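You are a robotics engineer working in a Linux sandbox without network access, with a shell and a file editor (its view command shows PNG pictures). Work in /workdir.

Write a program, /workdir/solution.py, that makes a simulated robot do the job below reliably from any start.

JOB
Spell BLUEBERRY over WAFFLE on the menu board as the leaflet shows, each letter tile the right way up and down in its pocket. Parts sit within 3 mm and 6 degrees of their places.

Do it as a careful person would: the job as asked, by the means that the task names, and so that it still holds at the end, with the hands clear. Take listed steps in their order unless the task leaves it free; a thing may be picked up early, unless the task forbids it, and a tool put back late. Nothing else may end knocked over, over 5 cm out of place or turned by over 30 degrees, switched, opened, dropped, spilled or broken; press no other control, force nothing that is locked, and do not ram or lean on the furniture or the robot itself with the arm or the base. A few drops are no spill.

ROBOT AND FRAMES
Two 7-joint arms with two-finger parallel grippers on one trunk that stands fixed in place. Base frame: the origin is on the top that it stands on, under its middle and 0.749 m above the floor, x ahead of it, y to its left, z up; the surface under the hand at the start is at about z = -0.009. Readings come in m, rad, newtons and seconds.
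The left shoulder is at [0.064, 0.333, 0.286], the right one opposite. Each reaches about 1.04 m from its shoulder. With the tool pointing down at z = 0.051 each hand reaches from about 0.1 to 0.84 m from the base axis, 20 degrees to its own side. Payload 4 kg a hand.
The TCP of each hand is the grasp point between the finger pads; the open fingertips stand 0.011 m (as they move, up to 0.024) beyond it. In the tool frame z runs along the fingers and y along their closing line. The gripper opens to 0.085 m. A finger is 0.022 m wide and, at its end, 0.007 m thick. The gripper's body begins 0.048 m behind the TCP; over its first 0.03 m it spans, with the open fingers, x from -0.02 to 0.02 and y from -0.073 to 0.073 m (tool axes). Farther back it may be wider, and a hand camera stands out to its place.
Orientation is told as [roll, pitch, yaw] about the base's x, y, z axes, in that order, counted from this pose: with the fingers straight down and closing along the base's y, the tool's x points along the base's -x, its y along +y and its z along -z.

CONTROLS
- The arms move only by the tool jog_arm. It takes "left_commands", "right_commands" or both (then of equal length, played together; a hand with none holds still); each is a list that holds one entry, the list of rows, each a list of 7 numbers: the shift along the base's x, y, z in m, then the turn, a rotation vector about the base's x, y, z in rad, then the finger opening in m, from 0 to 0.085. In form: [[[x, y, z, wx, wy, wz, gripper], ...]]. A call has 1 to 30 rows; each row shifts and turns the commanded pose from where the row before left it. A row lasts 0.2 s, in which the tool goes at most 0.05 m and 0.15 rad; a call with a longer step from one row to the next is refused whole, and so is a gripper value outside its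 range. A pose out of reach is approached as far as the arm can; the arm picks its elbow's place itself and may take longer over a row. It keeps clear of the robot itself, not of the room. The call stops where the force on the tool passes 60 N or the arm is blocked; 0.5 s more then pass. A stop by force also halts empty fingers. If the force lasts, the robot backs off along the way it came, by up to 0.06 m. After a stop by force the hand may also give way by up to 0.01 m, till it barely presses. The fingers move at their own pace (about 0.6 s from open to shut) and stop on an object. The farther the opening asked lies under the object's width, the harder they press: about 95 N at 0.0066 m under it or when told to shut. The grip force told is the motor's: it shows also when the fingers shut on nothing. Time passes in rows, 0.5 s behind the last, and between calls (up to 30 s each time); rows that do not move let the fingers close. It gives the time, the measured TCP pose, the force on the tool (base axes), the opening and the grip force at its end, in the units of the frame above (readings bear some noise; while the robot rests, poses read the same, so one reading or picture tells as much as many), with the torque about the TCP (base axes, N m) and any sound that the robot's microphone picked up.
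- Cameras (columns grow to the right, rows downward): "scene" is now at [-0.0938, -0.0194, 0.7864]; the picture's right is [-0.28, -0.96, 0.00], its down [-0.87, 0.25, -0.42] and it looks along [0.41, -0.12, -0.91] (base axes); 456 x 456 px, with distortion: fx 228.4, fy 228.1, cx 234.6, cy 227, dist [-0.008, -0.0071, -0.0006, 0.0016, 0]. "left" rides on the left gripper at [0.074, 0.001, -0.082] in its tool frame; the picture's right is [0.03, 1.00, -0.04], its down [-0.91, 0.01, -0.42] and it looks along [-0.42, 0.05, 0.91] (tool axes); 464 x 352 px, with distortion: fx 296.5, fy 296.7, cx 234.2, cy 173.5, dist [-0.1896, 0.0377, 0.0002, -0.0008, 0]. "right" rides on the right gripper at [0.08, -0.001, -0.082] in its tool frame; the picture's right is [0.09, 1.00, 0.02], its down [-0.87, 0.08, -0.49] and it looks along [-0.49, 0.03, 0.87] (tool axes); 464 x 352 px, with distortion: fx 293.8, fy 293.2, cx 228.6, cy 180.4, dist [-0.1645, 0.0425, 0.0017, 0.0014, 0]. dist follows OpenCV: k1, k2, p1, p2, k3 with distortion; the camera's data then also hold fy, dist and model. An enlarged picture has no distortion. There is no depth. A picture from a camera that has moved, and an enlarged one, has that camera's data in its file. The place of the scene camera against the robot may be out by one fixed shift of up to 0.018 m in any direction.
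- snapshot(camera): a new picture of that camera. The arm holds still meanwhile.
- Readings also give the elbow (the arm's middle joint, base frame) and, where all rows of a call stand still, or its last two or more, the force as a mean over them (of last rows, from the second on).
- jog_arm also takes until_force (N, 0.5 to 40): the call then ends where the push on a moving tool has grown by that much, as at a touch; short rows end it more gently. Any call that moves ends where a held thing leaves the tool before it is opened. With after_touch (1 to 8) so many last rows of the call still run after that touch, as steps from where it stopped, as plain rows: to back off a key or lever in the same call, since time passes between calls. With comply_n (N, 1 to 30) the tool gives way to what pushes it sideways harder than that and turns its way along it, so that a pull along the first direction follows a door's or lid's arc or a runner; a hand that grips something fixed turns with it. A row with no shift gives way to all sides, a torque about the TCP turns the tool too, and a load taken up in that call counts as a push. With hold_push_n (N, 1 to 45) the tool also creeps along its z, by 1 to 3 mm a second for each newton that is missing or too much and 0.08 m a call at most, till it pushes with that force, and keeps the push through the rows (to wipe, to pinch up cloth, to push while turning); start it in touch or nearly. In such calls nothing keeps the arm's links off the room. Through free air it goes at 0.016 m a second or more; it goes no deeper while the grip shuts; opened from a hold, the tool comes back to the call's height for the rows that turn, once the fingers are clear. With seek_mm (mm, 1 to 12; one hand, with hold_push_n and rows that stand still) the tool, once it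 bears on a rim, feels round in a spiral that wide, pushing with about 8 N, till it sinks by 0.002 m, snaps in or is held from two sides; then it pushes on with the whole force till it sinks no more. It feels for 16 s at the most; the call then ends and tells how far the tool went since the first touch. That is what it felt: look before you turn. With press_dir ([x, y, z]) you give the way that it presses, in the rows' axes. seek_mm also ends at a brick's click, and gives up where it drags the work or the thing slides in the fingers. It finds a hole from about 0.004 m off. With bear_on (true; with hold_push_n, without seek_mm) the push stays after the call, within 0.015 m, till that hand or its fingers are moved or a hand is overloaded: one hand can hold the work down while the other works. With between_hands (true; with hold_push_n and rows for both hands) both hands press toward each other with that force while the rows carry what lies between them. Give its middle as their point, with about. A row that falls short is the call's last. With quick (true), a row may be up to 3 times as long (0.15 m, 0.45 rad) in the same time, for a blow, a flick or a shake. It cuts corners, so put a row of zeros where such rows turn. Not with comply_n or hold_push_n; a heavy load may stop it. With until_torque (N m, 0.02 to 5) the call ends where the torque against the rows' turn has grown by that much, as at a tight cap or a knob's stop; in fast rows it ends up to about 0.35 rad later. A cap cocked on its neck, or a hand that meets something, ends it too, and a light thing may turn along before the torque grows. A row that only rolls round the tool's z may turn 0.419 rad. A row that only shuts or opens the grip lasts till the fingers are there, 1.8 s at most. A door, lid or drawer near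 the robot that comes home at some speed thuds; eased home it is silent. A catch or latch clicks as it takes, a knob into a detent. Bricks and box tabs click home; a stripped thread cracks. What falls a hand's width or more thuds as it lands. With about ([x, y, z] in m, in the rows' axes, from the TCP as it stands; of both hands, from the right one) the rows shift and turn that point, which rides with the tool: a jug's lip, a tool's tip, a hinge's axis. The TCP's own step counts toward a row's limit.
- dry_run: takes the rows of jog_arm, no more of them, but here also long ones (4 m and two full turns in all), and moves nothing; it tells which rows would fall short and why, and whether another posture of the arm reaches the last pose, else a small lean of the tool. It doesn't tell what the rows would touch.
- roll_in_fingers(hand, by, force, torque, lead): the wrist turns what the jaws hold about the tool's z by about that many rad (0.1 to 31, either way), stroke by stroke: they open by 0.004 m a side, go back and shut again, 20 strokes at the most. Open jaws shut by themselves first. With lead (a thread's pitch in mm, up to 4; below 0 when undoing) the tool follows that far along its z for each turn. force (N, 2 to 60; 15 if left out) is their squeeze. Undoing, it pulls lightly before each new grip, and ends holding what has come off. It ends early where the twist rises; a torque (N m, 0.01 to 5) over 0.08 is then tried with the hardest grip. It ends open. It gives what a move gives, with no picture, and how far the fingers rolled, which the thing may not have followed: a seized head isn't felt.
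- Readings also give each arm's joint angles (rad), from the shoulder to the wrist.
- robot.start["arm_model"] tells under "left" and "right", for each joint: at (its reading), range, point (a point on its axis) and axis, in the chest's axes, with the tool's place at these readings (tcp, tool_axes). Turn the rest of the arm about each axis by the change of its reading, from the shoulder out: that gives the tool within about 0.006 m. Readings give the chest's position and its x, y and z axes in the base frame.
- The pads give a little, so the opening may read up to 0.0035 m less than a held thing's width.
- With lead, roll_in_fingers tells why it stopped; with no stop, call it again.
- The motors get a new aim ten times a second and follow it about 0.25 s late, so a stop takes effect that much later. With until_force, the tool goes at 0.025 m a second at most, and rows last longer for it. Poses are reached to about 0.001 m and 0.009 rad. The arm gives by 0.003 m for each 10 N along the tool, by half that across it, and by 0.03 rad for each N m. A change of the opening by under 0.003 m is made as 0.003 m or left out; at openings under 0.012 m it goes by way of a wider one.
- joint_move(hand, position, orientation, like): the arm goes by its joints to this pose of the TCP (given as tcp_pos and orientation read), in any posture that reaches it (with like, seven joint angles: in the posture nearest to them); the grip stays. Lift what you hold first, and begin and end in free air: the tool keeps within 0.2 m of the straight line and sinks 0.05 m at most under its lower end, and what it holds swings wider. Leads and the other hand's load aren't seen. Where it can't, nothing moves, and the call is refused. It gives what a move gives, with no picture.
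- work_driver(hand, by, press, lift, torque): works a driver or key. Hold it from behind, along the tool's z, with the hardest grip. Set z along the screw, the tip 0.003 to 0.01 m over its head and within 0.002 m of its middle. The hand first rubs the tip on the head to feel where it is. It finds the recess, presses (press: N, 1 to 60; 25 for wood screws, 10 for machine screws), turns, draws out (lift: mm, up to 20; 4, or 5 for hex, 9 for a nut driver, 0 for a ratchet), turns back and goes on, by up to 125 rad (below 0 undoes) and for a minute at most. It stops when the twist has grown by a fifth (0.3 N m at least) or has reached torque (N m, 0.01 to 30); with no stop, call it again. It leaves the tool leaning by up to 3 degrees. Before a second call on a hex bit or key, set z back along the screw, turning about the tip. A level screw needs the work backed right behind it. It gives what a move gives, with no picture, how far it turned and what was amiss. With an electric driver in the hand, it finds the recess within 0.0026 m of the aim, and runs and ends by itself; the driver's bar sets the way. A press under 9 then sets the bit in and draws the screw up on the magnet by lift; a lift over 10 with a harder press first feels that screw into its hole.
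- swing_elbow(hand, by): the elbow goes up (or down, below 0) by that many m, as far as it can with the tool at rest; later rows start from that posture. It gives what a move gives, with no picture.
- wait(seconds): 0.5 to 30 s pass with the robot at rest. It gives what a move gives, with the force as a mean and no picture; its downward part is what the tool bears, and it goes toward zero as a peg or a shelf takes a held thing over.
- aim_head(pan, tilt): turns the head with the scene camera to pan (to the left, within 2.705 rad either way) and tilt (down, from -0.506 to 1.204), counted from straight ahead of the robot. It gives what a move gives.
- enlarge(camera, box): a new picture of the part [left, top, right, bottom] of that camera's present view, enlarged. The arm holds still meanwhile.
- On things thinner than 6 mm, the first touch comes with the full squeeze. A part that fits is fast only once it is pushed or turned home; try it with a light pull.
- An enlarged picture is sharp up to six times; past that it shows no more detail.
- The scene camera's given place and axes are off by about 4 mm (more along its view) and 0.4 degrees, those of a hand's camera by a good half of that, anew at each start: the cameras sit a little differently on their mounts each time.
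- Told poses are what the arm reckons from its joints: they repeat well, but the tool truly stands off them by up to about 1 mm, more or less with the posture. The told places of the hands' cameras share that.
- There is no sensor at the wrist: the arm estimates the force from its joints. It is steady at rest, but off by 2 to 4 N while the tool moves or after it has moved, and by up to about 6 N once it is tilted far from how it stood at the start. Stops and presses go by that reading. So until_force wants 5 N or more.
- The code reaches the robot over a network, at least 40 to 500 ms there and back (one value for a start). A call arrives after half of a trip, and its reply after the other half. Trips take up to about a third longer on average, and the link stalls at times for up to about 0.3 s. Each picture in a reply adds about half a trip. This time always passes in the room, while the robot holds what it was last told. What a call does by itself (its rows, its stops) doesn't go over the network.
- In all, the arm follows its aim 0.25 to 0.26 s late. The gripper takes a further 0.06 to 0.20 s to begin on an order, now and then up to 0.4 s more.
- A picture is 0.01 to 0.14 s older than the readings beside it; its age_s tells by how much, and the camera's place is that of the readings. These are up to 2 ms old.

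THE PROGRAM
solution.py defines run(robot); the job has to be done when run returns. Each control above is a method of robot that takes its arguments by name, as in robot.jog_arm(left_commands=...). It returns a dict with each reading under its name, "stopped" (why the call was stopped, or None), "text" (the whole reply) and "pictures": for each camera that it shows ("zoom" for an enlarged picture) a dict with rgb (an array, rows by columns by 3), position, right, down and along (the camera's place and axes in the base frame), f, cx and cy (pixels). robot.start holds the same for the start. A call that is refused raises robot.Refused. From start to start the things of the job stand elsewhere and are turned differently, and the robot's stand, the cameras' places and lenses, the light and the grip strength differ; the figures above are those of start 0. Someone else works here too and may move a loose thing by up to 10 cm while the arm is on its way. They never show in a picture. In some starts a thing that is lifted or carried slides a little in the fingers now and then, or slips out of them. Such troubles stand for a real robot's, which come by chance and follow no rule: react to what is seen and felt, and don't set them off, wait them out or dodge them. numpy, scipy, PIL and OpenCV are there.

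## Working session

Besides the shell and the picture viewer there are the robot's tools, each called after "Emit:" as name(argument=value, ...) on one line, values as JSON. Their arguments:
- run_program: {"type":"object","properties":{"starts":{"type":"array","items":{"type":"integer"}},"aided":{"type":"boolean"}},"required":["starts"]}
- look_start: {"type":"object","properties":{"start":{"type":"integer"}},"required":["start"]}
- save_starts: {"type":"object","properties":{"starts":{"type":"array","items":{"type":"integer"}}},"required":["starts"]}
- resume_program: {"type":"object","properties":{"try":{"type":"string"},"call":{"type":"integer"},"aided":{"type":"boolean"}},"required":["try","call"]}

Start 0 reads:
time: 0.0
left_tcp_pos: [0.4496, 0.3052, 0.2565]
left_orientation: [0.002, 0.0, -0.003]
left_ft_force: [0.0, 0.0, 0.0]
left_ft_torque: [0.0, 0.0, 0.0]
left_grip_width: 0.0853
left_finger_force: 0.1
left_joint angles: [0.922, 0.41, 1.204, 1.77, -0.403, 1.243, -2.747]
left_elbow: [0.172, 0.1981, 0.669]
right_tcp_pos: [0.447, -0.1084, 0.2872]
right_orientation: [0.0, 0.0, 0.0]
right_ft_force: [0.0, 0.0, 0.0]
right_ft_torque: [0.0, 0.0, 0.0]
right_grip_width: 0.0853
right_finger_force: 0.0
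right_joint angles: [0.126, 0.408, -0.583, 1.482, 0.227, 1.319, 2.416]
right_elbow: [0.2238, -0.316, 0.673]
chest position: [0.0001, 0.0, 0.2856]
chest axes: [[1.0, 0.0003, 0.0], [-0.0003, 1.0, 0.0], [0.0, 0.0, 1.0]]
head pan, tilt: [-0.284, 1.133]
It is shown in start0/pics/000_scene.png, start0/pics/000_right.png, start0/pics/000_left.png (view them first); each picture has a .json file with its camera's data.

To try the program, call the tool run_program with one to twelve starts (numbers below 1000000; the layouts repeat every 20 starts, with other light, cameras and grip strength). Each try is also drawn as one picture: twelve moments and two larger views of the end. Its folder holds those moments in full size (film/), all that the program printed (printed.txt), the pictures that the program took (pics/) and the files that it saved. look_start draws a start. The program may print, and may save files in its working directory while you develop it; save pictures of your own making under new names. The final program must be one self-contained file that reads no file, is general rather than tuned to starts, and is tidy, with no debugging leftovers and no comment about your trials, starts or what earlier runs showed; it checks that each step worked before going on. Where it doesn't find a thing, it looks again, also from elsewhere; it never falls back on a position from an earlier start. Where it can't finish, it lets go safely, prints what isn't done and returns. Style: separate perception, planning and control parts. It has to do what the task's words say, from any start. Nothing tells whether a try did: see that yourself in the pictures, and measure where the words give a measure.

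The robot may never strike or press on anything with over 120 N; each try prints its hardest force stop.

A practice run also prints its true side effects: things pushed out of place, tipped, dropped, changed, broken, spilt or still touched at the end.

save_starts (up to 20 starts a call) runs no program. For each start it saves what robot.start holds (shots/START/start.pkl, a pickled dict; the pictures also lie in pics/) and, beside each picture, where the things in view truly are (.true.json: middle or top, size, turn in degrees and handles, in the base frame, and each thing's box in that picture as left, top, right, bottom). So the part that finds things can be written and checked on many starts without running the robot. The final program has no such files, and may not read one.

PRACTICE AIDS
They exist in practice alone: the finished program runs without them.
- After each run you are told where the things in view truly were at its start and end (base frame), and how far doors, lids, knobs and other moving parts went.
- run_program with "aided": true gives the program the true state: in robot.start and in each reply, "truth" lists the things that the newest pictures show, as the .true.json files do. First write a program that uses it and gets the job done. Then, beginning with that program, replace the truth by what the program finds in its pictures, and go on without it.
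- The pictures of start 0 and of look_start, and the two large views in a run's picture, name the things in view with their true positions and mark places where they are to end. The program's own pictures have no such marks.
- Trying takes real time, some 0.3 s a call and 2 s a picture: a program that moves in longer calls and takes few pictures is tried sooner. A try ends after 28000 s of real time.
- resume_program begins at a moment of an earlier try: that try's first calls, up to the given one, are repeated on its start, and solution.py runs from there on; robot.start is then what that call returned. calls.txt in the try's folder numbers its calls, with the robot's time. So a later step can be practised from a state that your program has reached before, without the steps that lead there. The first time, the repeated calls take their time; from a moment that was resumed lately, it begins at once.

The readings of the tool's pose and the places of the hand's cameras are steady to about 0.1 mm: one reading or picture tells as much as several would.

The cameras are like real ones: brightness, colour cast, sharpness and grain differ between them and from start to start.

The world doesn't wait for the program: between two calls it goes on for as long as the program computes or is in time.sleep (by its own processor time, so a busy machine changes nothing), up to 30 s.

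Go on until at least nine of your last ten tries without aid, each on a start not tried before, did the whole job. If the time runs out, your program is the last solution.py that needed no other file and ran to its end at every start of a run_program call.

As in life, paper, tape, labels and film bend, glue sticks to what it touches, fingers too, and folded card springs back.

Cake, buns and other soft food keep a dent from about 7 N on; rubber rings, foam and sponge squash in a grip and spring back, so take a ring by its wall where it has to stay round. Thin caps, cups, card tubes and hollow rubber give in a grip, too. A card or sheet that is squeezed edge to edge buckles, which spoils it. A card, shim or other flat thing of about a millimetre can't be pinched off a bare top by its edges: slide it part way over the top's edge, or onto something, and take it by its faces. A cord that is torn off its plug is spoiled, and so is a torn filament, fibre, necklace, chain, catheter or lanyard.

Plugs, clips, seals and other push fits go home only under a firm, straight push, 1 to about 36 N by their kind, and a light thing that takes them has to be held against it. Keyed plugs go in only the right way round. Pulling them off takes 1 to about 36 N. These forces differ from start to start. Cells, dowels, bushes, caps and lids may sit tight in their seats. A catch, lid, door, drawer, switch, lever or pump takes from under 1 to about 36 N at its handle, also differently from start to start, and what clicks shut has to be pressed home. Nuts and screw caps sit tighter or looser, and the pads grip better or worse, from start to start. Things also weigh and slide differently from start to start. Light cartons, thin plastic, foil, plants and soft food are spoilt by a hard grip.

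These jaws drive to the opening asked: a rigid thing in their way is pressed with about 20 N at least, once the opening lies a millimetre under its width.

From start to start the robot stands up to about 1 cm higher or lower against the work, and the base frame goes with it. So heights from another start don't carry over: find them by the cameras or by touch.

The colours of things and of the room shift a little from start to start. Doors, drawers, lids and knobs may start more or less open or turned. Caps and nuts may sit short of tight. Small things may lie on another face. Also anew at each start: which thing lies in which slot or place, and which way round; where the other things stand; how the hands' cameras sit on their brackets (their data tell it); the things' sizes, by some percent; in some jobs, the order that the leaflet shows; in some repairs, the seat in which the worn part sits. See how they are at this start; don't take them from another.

```bash
cd /workdir && ls -laR . | head -50 && cat start0/pics/*.json; nproc; free -g; python3 -c "import cv2, scipy, numpy, PIL; print(cv2.__version__, scipy.__version__, numpy.__version__, PIL.__version__)"
```

```text
.:
total 16
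drwxr-xr-x  4 agent agent 4096 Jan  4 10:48 .
drwxr-xr-x 22 root  root  4096 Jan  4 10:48 ..
drwxr-xr-x  2 agent agent 4096 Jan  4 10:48 pics
drwxr-xr-x  3 agent agent 4096 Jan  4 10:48 start0

./pics:
total 8
drwxr-xr-x 2 agent agent 4096 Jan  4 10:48 .
drwxr-xr-x 4 agent agent 4096 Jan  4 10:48 ..

./start0:
total 12
drwxr-xr-x 3 agent agent 4096 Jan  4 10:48 .
drwxr-xr-x 4 agent agent 4096 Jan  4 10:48 ..
drwxr-xr-x 2 agent agent 4096 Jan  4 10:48 pics

./start0/pics:
total 776
drwxr-xr-x 2 agent agent   4096 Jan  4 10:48 .
drwxr-xr-x 3 agent agent   4096 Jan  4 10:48 ..
-rw-r--r-- 1 agent agent    276 Jan  1  1970 000_left.json
-rw-r--r-- 1 agent agent 225311 Jan  1  1970 000_left.png
-rw-r--r-- 1 agent agent    278 Jan  1  1970 000_right.json
-rw-r--r-- 1 agent agent 220584 Jan  1  1970 000_right.png
-rw-r--r-- 1 agent agent    278 Jan  1  1970 000_scene.json
-rw-r--r-- 1 agent agent 321719 Jan  1  1970 000_scene.png
{"position": [0.3765, 0.3067, 0.3384], "right": [-0.0266, 0.9986, 0.0467], "down": [0.906, 0.0044, 0.4233], "along": [0.4225, 0.0535, -0.9048], "f": 296.5, "cx": 234.2, "cy": 173.5, "fy": 296.7, "dist": [-0.1896, 0.0377, 0.0002, -0.0008, 0], "model": "radial", "age_s": 0.026}{"position": [0.3677, -0.1101, 0.3699], "right": [-0.0864, 0.9961, -0.0165], "down": [0.8659, 0.0833, 0.4931], "along": [0.4927, 0.0283, -0.8698], "f": 293.8, "cx": 228.6, "cy": 180.4, "fy": 293.2, "dist": [-0.1645, 0.0425, 0.0017, 0.0014, 0], "model": "radial", "age_s": 0.016}{"position": [-0.0938, -0.0194, 0.7864], "right": [-0.2808, -0.9598, 0.0], "down": [-0.8694, 0.2543, -0.4237], "along": [0.4066, -0.119, -0.9058], "f": 228.4, "cx": 234.6, "cy": 227.0, "fy": 228.1, "dist": [-0.008, -0.0071, -0.0006, 0.0016, 0], "model": "radial", "age_s": 0.04}2
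               total        used        free      shared  buff/cache   available
Mem:               3           0           3           0           0           3
Swap:              0           0           0
4.12.0 1.16.1 2.3.5 12.3.0
```

View /workdir/start0/pics/000_scene.png

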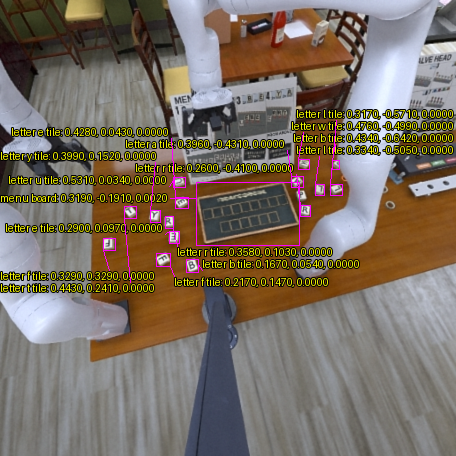

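View /workdir/start0/pics/000_right.png

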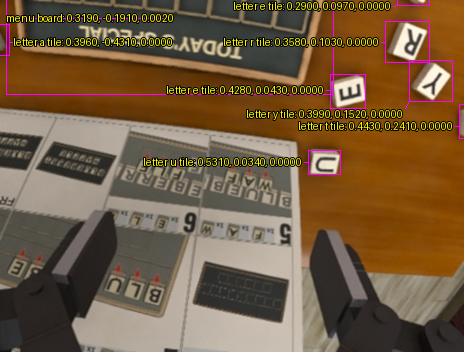

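View /workdir/start0/pics/000_left.png

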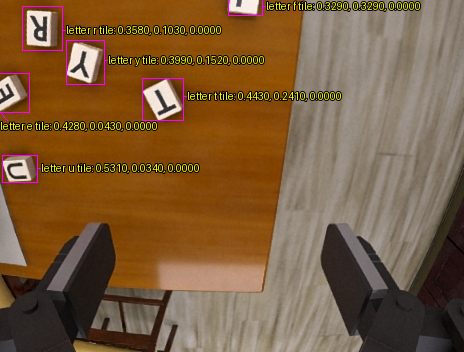

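Emit:
save_starts(starts=[0,1,2,3,4,5,6,7,8,9,10,11,12,13,14,15,16,17,18,19])

```text
shots/0: start.pkl, pics/000_scene.true.json, pics/000_right.true.json, pics/000_left.true.json
shots/1: start.pkl, pics/000_scene.true.json, pics/000_right.true.json, pics/000_left.true.json
shots/2: start.pkl, pics/000_scene.true.json, pics/000_right.true.json, pics/000_left.true.json
shots/3: start.pkl, pics/000_scene.true.json, pics/000_right.true.json, pics/000_left.true.json
shots/4: start.pkl, pics/000_scene.true.json, pics/000_right.true.json, pics/000_left.true.json
shots/5: start.pkl, pics/000_scene.true.json, pics/000_right.true.json, pics/000_left.true.json
shots/6: start.pkl, pics/000_scene.true.json, pics/000_right.true.json, pics/000_left.true.json
shots/7: start.pkl, pics/000_scene.true.json, pics/000_right.true.json, pics/000_left.true.json
shots/8: start.pkl, pics/000_scene.true.json, pics/000_right.true.json, pics/000_left.true.json
shots/9: start.pkl, pics/000_scene.true.json, pics/000_right.true.json, pics/000_left.true.json
shots/10: start.pkl, pics/000_scene.true.json, pics/000_right.true.json, pics/000_left.true.json
shots/11: start.pkl, pics/000_scene.true.json, pics/000_right.true.json, pics/000_left.true.json
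shots/12: start.pkl, pics/000_scene.true.json, pics/000_right.true.json, pics/000_left.true.json
shots/13: start.pkl, pics/000_scene.true.json, pics/000_right.true.json, pics/000_left.true.json
shots/14: start.pkl, pics/000_scene.true.json, pics/000_right.true.json, pics/000_left.true.json
shots/15: start.pkl, pics/000_scene.true.json, pics/000_right.true.json, pics/000_left.true.json
shots/16: start.pkl, pics/000_scene.true.json, pics/000_right.true.json, pics/000_left.true.json
shots/17: start.pkl, pics/000_scene.true.json, pics/000_right.true.json, pics/000_left.true.json
shots/18: start.pkl, pics/000_scene.true.json, pics/000_right.true.json, pics/000_left.true.json
shots/19: start.pkl, pics/000_scene.true.json, pics/000_right.true.json, pics/000_left.true.json
```

Emit:
look_start(start=1)

```text
time: 0.0
left_tcp_pos: [0.4205, 0.4654, 0.3035]
left_orientation: [0.0, 0.0, 0.0]
left_ft_force: [0.0, 0.0, 0.0]
left_ft_torque: [0.0, 0.0, 0.0]
left_grip_width: 0.0853
left_finger_force: 0.0
left_joint angles: [0.464, 0.29, 1.086, 1.676, -0.262, 1.335, -2.477]
left_elbow: [0.176, 0.2821, 0.688]
right_tcp_pos: [0.3765, 0.003, 0.3376]
right_orientation: [0.0, 0.0, -0.002]
right_ft_force: [0.0, 0.0, 0.0]
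right_ft_torque: [0.0, 0.0, 0.0]
right_grip_width: 0.0853
right_finger_force: 0.0
right_joint angles: [0.829, 0.354, 0.033, 1.321, -0.012, 1.464, 2.342]
right_elbow: [0.1631, -0.2261, 0.68]
chest position: [0.0001, 0.0, 0.2858]
chest axes: [[1.0, -0.0003, 0.0], [0.0003, 1.0, 0.0], [0.0, 0.0, 1.0]]
head pan, tilt: [0.353, 0.991]
pictures: runs/002_start1/pics/000_scene.png, runs/002_start1/pics/000_right.png, runs/002_start1/pics/000_left.png
```

```bash
cd /workdir && ls shots/0 shots/0/pics; cat shots/0/pics/000_scene.true.json; echo; python3 -c "
import pickle
d=pickle.load(open('shots/0/start.pkl','rb'))
for k,v in d.items():
    if k=='pictures':
        for c,p in v.items(): print(c,{a:(b.shape if a=='rgb' else b) for a,b in p.items()})
    else: print(k,repr(v))
"
```

```text
shots/0:
pics
start.pkl

shots/0/pics:
000_left.json
000_left.png
000_left.true.json
000_right.json
000_right.png
000_right.true.json
000_scene.json
000_scene.png
000_scene.true.json
{"time_s": 0.0, "things": [{"name": "menu board", "centre": [0.319, -0.191, 0.002], "size": [0.359, 0.198, 0.021], "yaw": -94.0, "tilt": 0, "foot_top_z": [-0.009, 0.012], "box": [196, 182, 299, 245]}, {"name": "letter b tile", "centre": [0.167, 0.054, 0.0], "size": [0.03, 0.038, 0.017], "yaw": -84.0, "tilt": 0, "foot_top_z": [-0.009, 0.008], "box": [186, 259, 198, 272]}, {"name": "letter l tile", "centre": [0.334, -0.505, 0.0], "size": [0.03, 0.038, 0.017], "yaw": 57.0, "tilt": 0, "foot_top_z": [-0.009, 0.008], "box": [315, 184, 324, 195]}, {"name": "letter u tile", "centre": [0.531, 0.034, 0.0], "size": [0.03, 0.038, 0.017], "yaw": 4.0, "tilt": 0, "foot_top_z": [-0.009, 0.008], "box": [173, 177, 185, 187]}, {"name": "letter b tile", "centre": [0.434, -0.642, 0.0], "size": [0.03, 0.038, 0.017], "yaw": 27.0, "tilt":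 0, "foot_top_z": [-0.009, 0.008], "box": [332, 160, 339, 169]}, {"name": "letter e tile", "centre": [0.29, 0.097, 0.0], "size": [0.03, 0.038, 0.017], "yaw": 74.0, "tilt": 0, "foot_top_z": [-0.009, 0.008], "box": [169, 231, 179, 243]}, {"name": "letter r tile", "centre": [0.358, 0.103, 0.0], "size": [0.03, 0.038, 0.017], "yaw": -98.0, "tilt": 0, "foot_top_z": [-0.009, 0.008], "box": [165, 216, 173, 228]}, {"name": "letter r tile", "centre": [0.26, -0.41, 0.0], "size": [0.03, 0.038, 0.017], "yaw": -119.0, "tilt": 0, "foot_top_z": [-0.009, 0.008], "box": [300, 205, 310, 216]}, {"name": "letter y tile", "centre": [0.399, 0.152, 0.0], "size": [0.03, 0.038, 0.017], "yaw": -110.0, "tilt": 0, "foot_top_z": [-0.009, 0.008], "box": [150, 210, 160, 222]}, {"name": "letter w tile", "centre": [0.476, -0.499, 0.0], "size": [0.03, 0.038, 0.017], "yaw": -44.0, "tilt": 0, "foot_top_z": [-0.009, 0.008], "box": [298, 159, 309, 169]}, {"name": "letter a tile", "centre": [0.396, -0.431, 0.0], "size": [0.03, 0.038, 0.017], "yaw": 16.0, "tilt": 0, "foot_top_z": [-0.009, 0.008], "box": [291, 176, 303, 187]}, {"name": "letter f tile", "centre": [0.329, 0.329, 0.0], "size": [0.03, 0.038, 0.017], "yaw": 85.0, "tilt": 0, "foot_top_z": [-0.009, 0.008], "box": [103, 238, 115, 250]}, {"name": "letter f tile", "centre": [0.217, 0.147, 0.0], "size": [0.03, 0.038, 0.017], "yaw": -164.0, "tilt": 0, "foot_top_z": [-0.009, 0.008], "box": [156, 253, 170, 266]}, {"name": "letter l tile", "centre": [0.317, -0.571, 0.0], "size": [0.03, 0.038, 0.017], "yaw": 7.0, "tilt": 0, "foot_top_z": [-0.009, 0.008], "box": [330, 184, 342, 195]}, {"name": "letter e tile", "centre": [0.428, 0.043, 0.0], "size": [0.03, 0.038, 0.017], "yaw": -158.0, "tilt": 0, "foot_top_z": [-0.009, 0.008], "box": [175, 197, 188, 208]}, {"name":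 "letter t tile", "centre": [0.443, 0.241, 0.0], "size": [0.03, 0.038, 0.017], "yaw": -65.0, "tilt": 0, "foot_top_z": [-0.009, 0.008], "box": [124, 206, 136, 218]}]}
stopped None
text 'time: 0.0\nleft_tcp_pos: [0.4496, 0.3052, 0.2565]\nleft_orientation: [0.002, 0.0, -0.003]\nleft_ft_force: [0.0, 0.0, 0.0]\nleft_ft_torque: [0.0, 0.0, 0.0]\nleft_grip_width: 0.0853\nleft_finger_force: 0.1\nleft_joint angles: [0.922, 0.41, 1.204, 1.77, -0.403, 1.243, -2.747]\nleft_elbow: [0.172, 0.1981, 0.669]\nright_tcp_pos: [0.447, -0.1084, 0.2872]\nright_orientation: [0.0, 0.0, 0.0]\nright_ft_force: [0.0, 0.0, 0.0]\nright_ft_torque: [0.0, 0.0, 0.0]\nright_grip_width: 0.0853\nright_finger_force: 0.0\nright_joint angles: [0.126, 0.408, -0.583, 1.482, 0.227, 1.319, 2.416]\nright_elbow: [0.2238, -0.316, 0.673]\nchest position: [0.0001, 0.0, 0.2856]\nchest axes: [[1.0, 0.0003, 0.0], [-0.0003, 1.0, 0.0], [0.0, 0.0, 1.0]]\nhead pan, tilt: [-0.284, 1.133]'
time 0.0
left_tcp_pos [0.4496, 0.3052, 0.2565]
left_orientation [0.002, 0.0, -0.003]
left_ft_force [0.0, 0.0, 0.0]
left_ft_torque [0.0, 0.0, 0.0]
left_grip_width 0.0853
left_finger_force 0.1
left_joint angles [0.922, 0.41, 1.204, 1.77, -0.403, 1.243, -2.747]
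left_elbow [0.172, 0.1981, 0.669]
right_tcp_pos [0.447, -0.1084, 0.2872]
right_orientation [0.0, 0.0, 0.0]
right_ft_force [0.0, 0.0, 0.0]
right_ft_torque [0.0, 0.0, 0.0]
right_grip_width 0.0853
right_finger_force 0.0
right_joint angles [0.126, 0.408, -0.583, 1.482, 0.227, 1.319, 2.416]
right_elbow [0.2238, -0.316, 0.673]
chest position [0.0001, 0.0, 0.2856]
chest axes [[1.0, 0.0003, 0.0], [-0.0003, 1.0, 0.0], [0.0, 0.0, 1.0]]
head pan, tilt [-0.284, 1.133]
scene {'position': array([-0.0938, -0.0194,  0.7864]), 'right': array([-0.2808, -0.9598,  0.    ]), 'down': array([-0.8694,  0.2543, -0.4237]), 'along': array([ 0.4066, -0.119 , -0.9058]), 'f': 228.4, 'cx': 234.6, 'cy': 227.0, 'fy': 228.1, 'dist': array([-0.008 , -0.0071, -0.0006,  0.0016,  0.    ]), 'model': 'radial', 'age_s': 0.04, 'rgb': (456, 456, 3)}
right {'position': array([ 0.3677, -0.1101,  0.3699]), 'right': array([-0.0864,  0.9961, -0.0165]), 'down': array([0.8659, 0.0833, 0.4931]), 'along': array([ 0.4927,  0.0283, -0.8698]), 'f': 293.8, 'cx': 228.6, 'cy': 180.4, 'fy': 293.2, 'dist': array([-0.1645,  0.0425,  0.0017,  0.0014,  0.    ]), 'model': 'radial', 'age_s': 0.016, 'rgb': (352, 464, 3)}
left {'position': array([0.3765, 0.3067, 0.3384]), 'right': array([-0.0266,  0.9986,  0.0467]), 'down': array([0.906 , 0.0044, 0.4233]), 'along': array([ 0.4225,  0.0535, -0.9048]), 'f': 296.5, 'cx': 234.2, 'cy': 173.5, 'fy': 296.7, 'dist': array([-0.1896,  0.0377,  0.0002, -0.0008,  0.    ]), 'model': 'radial', 'age_s': 0.026, 'rgb': (352, 464, 3)}
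arm_model {'left': {'at': [0.92153, 0.4105, 1.2048, 1.76924, -0.40265, 1.24302, -2.74802], 'range': [[-3.05433, 3.05433], [-2.19911, 2.19911], [-3.05433, 3.05433], [0.03491, 2.53073], [-3.05433, 3.05433], [-2.04204, 2.04204], [-3.05433, 3.05433]], 'point': [[0.06, 0.33, -0.1283], [0.0643, 0.3332, 0.0], [0.1201, 0.2702, 0.1929], [0.1724, 0.1976, 0.3835], [0.3564, 0.2669, 0.3142], [0.4493, 0.3049, 0.2802], [0.4494, 0.305, 0.1128]], 'axis': [[0.0, 0.0, -1.0], [0.7965, 0.6046, 0.0], [0.2413, -0.3179, 0.9169], [-0.2326, 0.8984, 0.3727], [0.8761, 0.3599, -0.3208], [-0.3795, 0.9252, 0.0017], [0.0004, 0.0019, -1.0]], 'slides': [False, False, False, False, False, False, False], 'tcp': [0.4495, 0.3053, -0.0293], 'tool_axes': [[-1.0, 0.0044, -0.0004], [0.0044, 1.0, 0.0019], [0.0004, 0.0019, -1.0]]}, 'right': {'at': [0.12479, 0.40858, -0.58294, 1.48144, 0.22724, 1.31929, 2.41519], 'range': [[-3.05433, 3.05433], [-2.19911, 2.19911], [-3.05433, 3.05433], [0.03491, 2.53073], [-3.05433, 3.05433], [-2.04204, 2.04204], [-3.05433, 3.05433]], 'point': [[0.06, -0.33, -0.1283], [0.0607, -0.3353, 0.0], [0.1444, -0.3313, 0.1931], [0.2235, -0.316, 0.3876], [0.3705, -0.177, 0.3372], [0.4471, -0.1087, 0.3108], [0.447, -0.1085, 0.1434]], 'axis': [[0.0, 0.0, 1.0], [-0.1245, 0.9922, 0.0], [-0.3942, -0.0495, -0.9177], [-0.6052, 0.7655, 0.2187], [-0.7241, -0.6434, 0.2485], [-0.6641, 0.7476, 0.0005], [0.0001, -0.0006, 1.0]], 'slides': [False, False, False, False, False, False, False], 'tcp': [0.447, -0.1084, 0.0013], 'tool_axes': [[-1.0, 0.0001, 0.0001], [0.0001, 1.0, 0.0006], [-0.0001, 0.0006, -1.0]]}}
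```

```bash
cd /workdir && mkdir -p my && python3 -c "
import pickle,numpy as np
from PIL import Image
ims=[pickle.load(open(f'shots/{i}/start.pkl','rb'))['pictures']['scene']['rgb'] for i in range(20)]
print([i.shape for i in ims])
for k in range(2):
    W=Image.new('RGB',(456*4,456*3))
    for j in range(10):
        W.paste(Image.fromarray(ims[k*10+j]),(456*(j%4),456*(j//4)))
    W.save(f'my/scenes{k}.png')
"
```

```text
[(456, 456, 3), (456, 456, 3), (456, 456, 3), (456, 456, 3), (456, 456, 3), (456, 456, 3), (456, 456, 3), (456, 456, 3), (456, 456, 3), (456, 456, 3), (456, 456, 3), (456, 456, 3), (456, 456, 3), (456, 456, 3), (456, 456, 3), (456, 456, 3), (456, 456, 3), (456, 456, 3), (456, 456, 3), (456, 456, 3)]
```

View /workdir/my/scenes0.png

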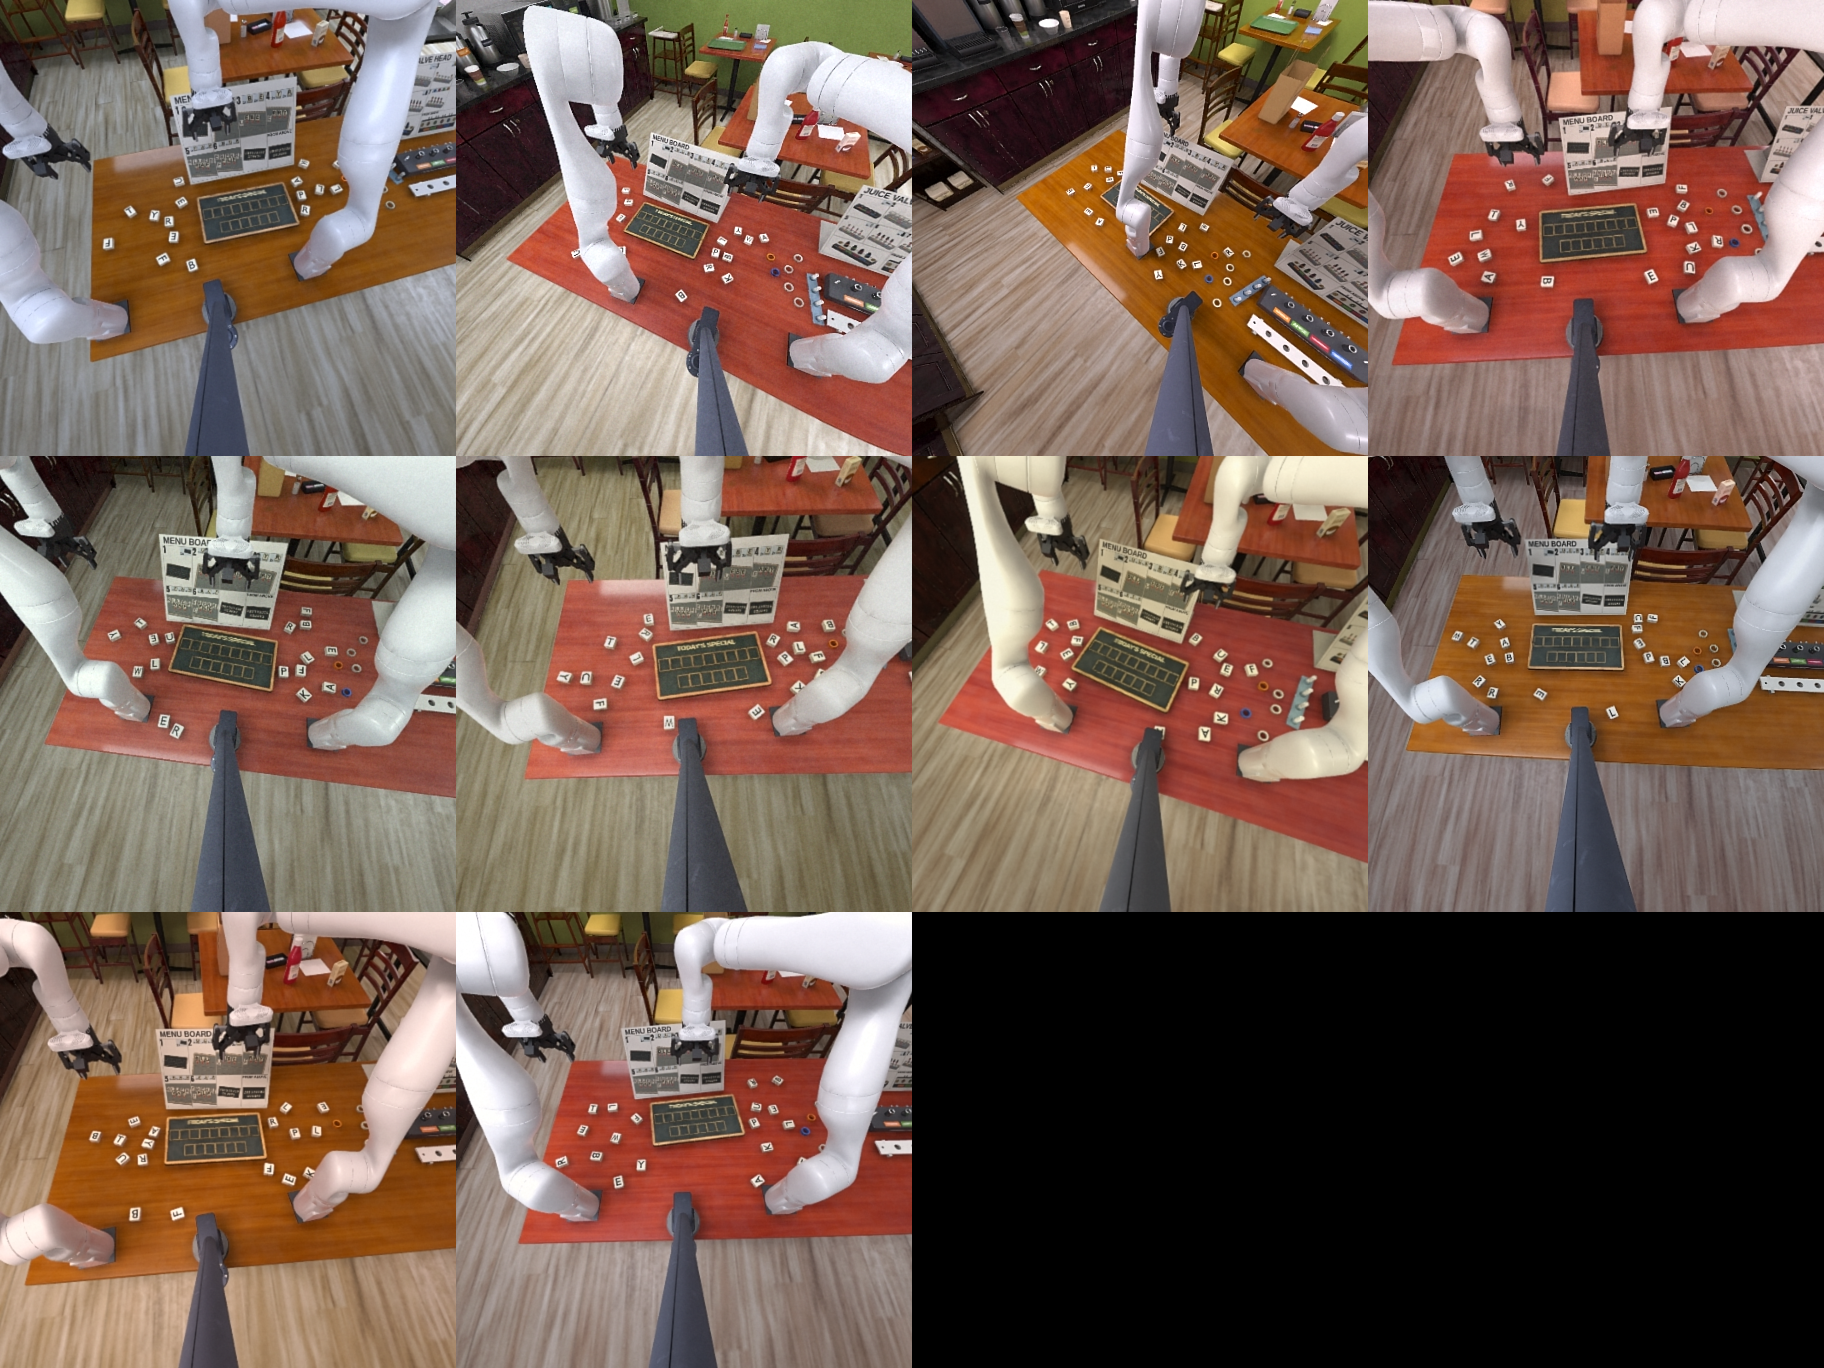

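View /workdir/my/scenes1.png

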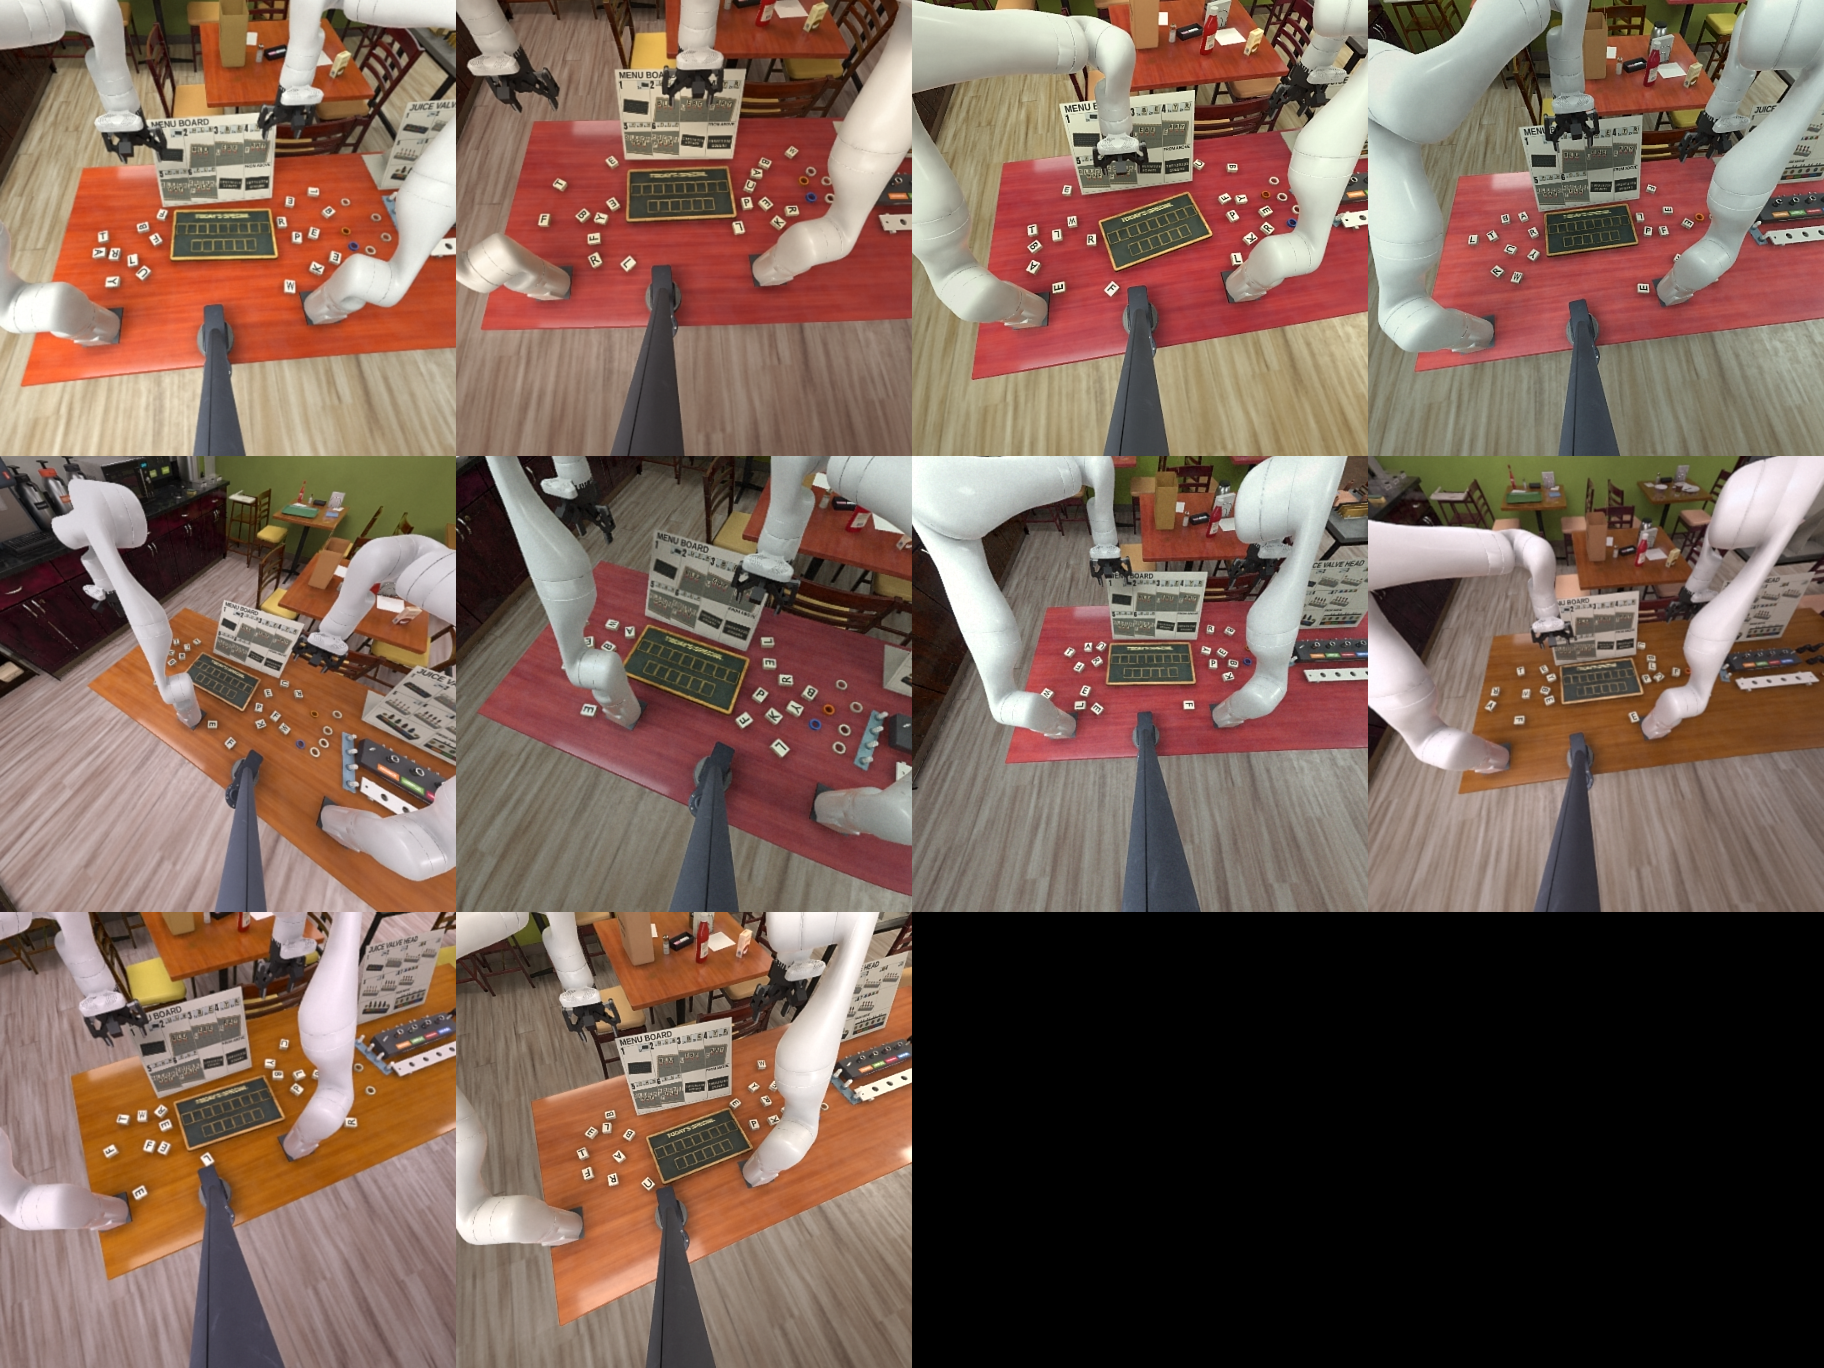

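```bash
cd /workdir && python3 -c "
import json,glob
for i in range(20):
    T={}
    for c in ['scene','left','right']:
        for t in json.load(open(f'shots/{i}/pics/000_{c}.true.json'))['things']:
            T[(t['name'],tuple(t.get('centre',t.get('top',[]))))]=t
    b=[t for t in T.values() if t['name']=='menu board'][0]
    tiles=[t for t in T.values() if 'tile' in t['name']]
    print(i,b['centre'],b['size'],b['yaw'],b['foot_top_z'],tiles[0]['size'],len(tiles),set(t['tilt'] for t in tiles),set(tuple(t['size']) for t in tiles),[t['name'] for t in T.values() if 'tile' not in t['name']])
    print('   ',' '.join('%s(%.2f,%.2f)'%(t['name'][7],t['centre'][0],t['centre'][1]) for t in tiles))
"
cat > solution.py <<'EOF'
import numpy as np, pickle
def run(robot):
    s=robot.start
    rows=[[0,-0.04,0,0,0,0,0.085]]*8
    r=robot.jog_arm(right_commands=[rows])
    print(r['text']); print(r.keys(), r['pictures'].keys())
    for box in ([165,75,305,190],[165,80,241,140],[225,75,301,135],[170,125,246,190],[225,120,301,185],[190,165,305,255]):
        r=robot.enlarge(camera='scene',box=box)
        print(r['text']); print({k:(v.shape if k=='rgb' else v) for k,v in r['pictures']['zoom'].items()})
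    print(r.get('truth'))
EOF
```

```text
0 [0.319, -0.191, 0.002] [0.359, 0.198, 0.021] -94.0 [-0.009, 0.012] [0.03, 0.038, 0.017] 15 {0} {(0.03, 0.038, 0.017)} ['menu board']
    b(0.17,0.05) l(0.33,-0.51) u(0.53,0.03) b(0.43,-0.64) e(0.29,0.10) r(0.36,0.10) r(0.26,-0.41) y(0.40,0.15) w(0.48,-0.50) a(0.40,-0.43) f(0.33,0.33) f(0.22,0.15) l(0.32,-0.57) e(0.43,0.04) t(0.44,0.24)
1 [0.381, 0.294, 0.001] [0.364, 0.201, 0.021] -94.0 [-0.01, 0.011] [0.031, 0.038, 0.017] 15 {0} {(0.031, 0.038, 0.017)} ['menu board']
    b(0.33,-0.01) l(0.40,0.03) u(0.12,0.61) e(0.36,0.63) b(0.10,0.12) e(0.28,0.58) r(0.25,0.05) r(0.47,0.55) y(0.48,-0.03) w(0.45,-0.09) a(0.48,-0.15) f(0.35,0.74) f(0.54,0.60) l(0.20,0.44) e(0.36,0.53)
2 [0.204, 0.531, 0.001] [0.367, 0.203, 0.021] -84.0 [-0.01, 0.012] [0.031, 0.039, 0.017] 15 {0} {(0.031, 0.039, 0.017)} ['menu board']
    b(0.20,0.77) l(0.29,0.27) u(0.24,0.84) e(0.07,0.81) b(0.21,0.19) e(-0.02,0.66) r(0.36,0.03) r(-0.02,0.84) y(0.03,0.17) w(0.37,0.20) a(-0.01,0.57) f(0.12,0.24) f(0.28,0.77) l(0.20,0.09) e(0.38,0.77)
3 [0.329, -0.034, 0.002] [0.362, 0.2, 0.021] -86.0 [-0.008, 0.013] [0.03, 0.038, 0.017] 15 {0} {(0.03, 0.038, 0.017)} ['menu board']
    b(0.42,-0.39) l(0.33,-0.39) u(0.18,-0.35) e(0.16,-0.22) b(0.15,0.11) e(0.24,0.42) r(0.27,-0.47) r(0.55,0.28) y(0.37,0.22) w(0.25,0.33) a(0.18,0.30) f(0.57,0.13) f(0.51,-0.40) l(0.33,0.37) e(0.40,-0.27)
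4 [0.314, 0.043, 0.006] [0.405, 0.224, 0.023] -94.0 [-0.006, 0.017] [0.034, 0.043, 0.019] 15 {0} {(0.034, 0.043, 0.019)} ['menu board']
    l(0.35,-0.29) u(0.37,0.28) e(0.40,-0.38) b(0.52,-0.28) e(0.03,0.22) r(0.49,-0.22) r(0.00,0.17) y(0.35,0.52) w(0.20,0.37) a(0.24,-0.36) f(0.59,-0.29) f(0.29,-0.26) l(0.24,0.31) e(0.35,0.35) t(0.42,0.42)
5 [0.29, -0.1, 0.008] [0.399, 0.22, 0.023] -87.0 [-0.004, 0.019] [0.034, 0.042, 0.019] 15 {0} {(0.034, 0.042, 0.019)} ['menu board']
    b(0.21,-0.49) l(0.33,-0.44) u(0.28,0.34) e(0.10,-0.23) b(0.41,-0.57) e(0.25,0.23) r(0.37,-0.35) r(0.44,0.13) y(0.29,0.42) w(0.09,0.06) a(0.42,-0.44) f(0.28,-0.49) f(0.17,0.29) l(0.34,0.17) e(0.51,0.12)
6 [0.311, 0.136, 0.008] [0.399, 0.22, 0.023] -103.0 [-0.004, 0.019] [0.034, 0.042, 0.019] 14 {0} {(0.034, 0.042, 0.019)} ['menu board', 'leaflet']
    b(0.45,0.42) u(0.44,-0.20) e(0.31,0.39) b(0.49,-0.09) r(0.09,-0.02) r(0.28,-0.19) y(0.19,0.34) w(0.21,0.47) a(0.12,-0.17) f(0.40,-0.32) f(0.38,0.38) l(0.32,0.50) e(0.38,-0.22) p(0.30,-0.11)
7 [0.347, 0.003, 0.001] [0.369, 0.204, 0.021] -93.0 [-0.009, 0.012] [0.031, 0.039, 0.017] 15 {0} {(0.031, 0.039, 0.017)} ['menu board']
    b(0.31,0.27) l(0.07,-0.12) u(0.47,-0.26) e(0.35,-0.25) b(0.27,-0.34) e(0.30,0.34) r(0.16,0.32) r(0.21,0.37) y(0.47,0.32) w(0.41,0.49) a(0.38,0.29) f(0.42,-0.25) f(0.47,-0.32) l(0.26,-0.41) e(0.15,0.14)
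8 [0.369, -0.08, 0.005] [0.363, 0.2, 0.021] -97.0 [-0.006, 0.015] [0.031, 0.038, 0.017] 15 {0} {(0.031, 0.038, 0.017)} ['menu board']
    b(0.14,0.22) l(0.45,-0.39) u(0.35,0.26) e(0.42,-0.53) b(0.46,0.36) e(0.16,-0.30) r(0.39,-0.31) r(0.33,0.19) y(0.39,0.17) a(0.44,0.14) f(0.11,0.09) f(0.21,-0.24) l(0.32,-0.46) e(0.50,0.21) t(0.43,0.27)
9 [0.394, -0.062, 0.007] [0.362, 0.2, 0.021] -84.0 [-0.004, 0.017] [0.03, 0.038, 0.017] 15 {0} {(0.03, 0.038, 0.017)} ['menu board']
    b(0.59,-0.45) l(0.36,-0.44) u(0.45,-0.32) e(0.43,-0.39) b(0.24,0.32) e(0.35,0.39) r(0.58,-0.33) r(0.22,0.44) y(0.20,0.15) w(0.32,0.25) a(0.13,-0.27) f(0.40,0.18) f(0.19,-0.45) l(0.46,0.28) e(0.14,0.22)
10 [0.348, -0.055, 0.004] [0.373, 0.206, 0.022] -94.0 [-0.007, 0.015] [0.031, 0.039, 0.018] 15 {0} {(0.031, 0.039, 0.018)} ['menu board']
    b(0.40,0.24) l(0.27,0.27) u(0.22,0.23) e(0.22,-0.43) b(0.41,-0.47) e(0.32,-0.39) r(0.38,-0.28) r(0.30,0.33) y(0.20,0.32) w(0.13,-0.25) a(0.31,0.38) f(0.34,0.19) f(0.45,0.17) l(0.51,-0.44) e(0.47,-0.33)
11 [0.351, -0.078, 0.007] [0.373, 0.206, 0.022] -91.0 [-0.003, 0.018] [0.031, 0.039, 0.018] 15 {0} {(0.031, 0.039, 0.018)} ['menu board']
    b(0.28,0.26) l(0.21,-0.26) u(0.36,-0.33) e(0.29,-0.37) b(0.46,-0.41) e(0.32,0.16) r(0.26,-0.46) r(0.13,0.21) y(0.27,0.20) w(0.51,-0.52) a(0.42,-0.37) f(0.20,0.22) f(0.28,0.39) l(0.11,0.10) e(0.50,0.17)
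12 [0.297, -0.083, 0.002] [0.366, 0.202, 0.021] -76.0 [-0.009, 0.012] [0.031, 0.039, 0.017] 15 {0} {(0.031, 0.039, 0.017)} ['menu board']
    b(0.54,-0.44) l(0.31,0.27) u(0.57,-0.31) e(0.51,0.24) b(0.28,0.34) e(0.32,-0.51) r(0.28,0.14) r(0.25,-0.49) y(0.39,-0.43) w(0.36,0.21) a(0.20,0.34) f(0.10,0.08) f(0.40,-0.37) l(0.15,-0.34) e(0.12,0.25)
13 [0.372, -0.103, 0.01] [0.362, 0.2, 0.021] -94.0 [-0.001, 0.02] [0.03, 0.038, 0.017] 14 {0} {(0.03, 0.038, 0.017)} ['menu board', 'orange flavor ring']
    l(0.38,-0.32) u(0.34,0.22) e(0.09,-0.24) b(0.49,0.23) e(0.31,-0.51) r(0.40,0.12) r(0.26,0.27) y(0.30,0.13) w(0.22,0.20) a(0.49,0.16) f(0.30,-0.40) f(0.52,-0.42) l(0.42,0.36) e(0.39,-0.45)
14 [0.311, 0.337, 0.004] [0.385, 0.213, 0.022] -86.0 [-0.007, 0.015] [0.032, 0.041, 0.018] 15 {0} {(0.032, 0.041, 0.018)} ['menu board']
    b(0.24,0.63) l(0.10,0.60) u(0.48,0.04) e(0.32,0.83) b(0.31,0.62) e(0.08,0.22) r(0.29,0.69) r(0.46,-0.04) y(0.45,0.62) w(0.26,-0.06) a(0.12,0.49) f(0.29,0.00) f(0.06,0.11) l(0.38,0.64) e(0.38,0.08)
15 [0.293, 0.231, 0.006] [0.41, 0.226, 0.024] -87.0 [-0.005, 0.018] [0.035, 0.043, 0.019] 14 {0} {(0.035, 0.043, 0.019)} ['menu board', 'leaflet']
    b(0.24,0.52) l(0.16,-0.15) e(0.01,0.44) b(0.38,-0.19) e(0.23,0.60) r(0.39,-0.11) y(0.30,-0.16) w(0.34,0.57) a(0.34,0.49) f(0.20,-0.03) l(0.52,-0.00) e(0.43,-0.04) p(0.30,-0.04) t(0.30,0.68)
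16 [0.328, -0.041, 0.01] [0.402, 0.222, 0.023] -93.0 [-0.001, 0.022] [0.034, 0.042, 0.019] 14 {0} {(0.034, 0.042, 0.019)} ['menu board', 'leaflet']
    b(0.49,-0.47) u(0.44,0.20) e(0.20,0.25) b(0.30,-0.43) e(0.36,-0.40) r(0.35,0.21) r(0.51,-0.37) y(0.38,-0.32) w(0.20,0.42) a(0.44,0.26) f(0.11,-0.19) f(0.33,0.29) l(0.14,0.27) e(0.12,0.20)
17 [0.335, -0.155, 0.007] [0.393, 0.217, 0.023] -93.0 [-0.005, 0.018] [0.033, 0.041, 0.019] 14 {0} {(0.033, 0.041, 0.019)} ['menu board', 'orange flavor ring']
    b(0.33,0.12) l(0.36,-0.45) u(0.30,-0.46) e(0.12,-0.26) b(0.41,-0.46) e(0.45,0.12) r(0.37,0.36) y(0.40,0.09) w(0.33,0.21) a(0.30,0.37) f(0.31,-0.55) f(0.20,0.24) l(0.51,-0.44) e(0.27,0.10)
18 [0.275, -0.15, 0.002] [0.38, 0.21, 0.022] -91.0 [-0.009, 0.013] [0.032, 0.04, 0.018] 14 {0} {(0.032, 0.04, 0.018)} ['menu board', 'leaflet']
    b(0.30,-0.55) l(0.12,-0.01) u(0.50,-0.49) e(0.22,0.12) b(0.36,-0.40) e(0.09,0.23) r(0.37,0.09) r(0.07,-0.56) y(0.42,-0.39) w(0.37,0.16) f(0.27,0.30) f(0.24,0.17) l(0.33,-0.48) e(0.30,0.09)
19 [0.223, -0.165, 0.01] [0.36, 0.199, 0.021] -84.0 [0.0, 0.02] [0.03, 0.038, 0.017] 13 {0} {(0.03, 0.038, 0.017)} ['menu board', 'leaflet', 'orange flavor ring']
    b(0.33,0.08) u(0.12,0.05) e(0.39,-0.56) b(0.44,0.14) e(0.38,0.22) r(0.17,0.17) r(0.33,-0.49) y(0.41,-0.47) w(0.52,-0.56) a(0.25,0.14) f(0.22,0.25) l(0.39,0.16) e(0.35,-0.37)
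```

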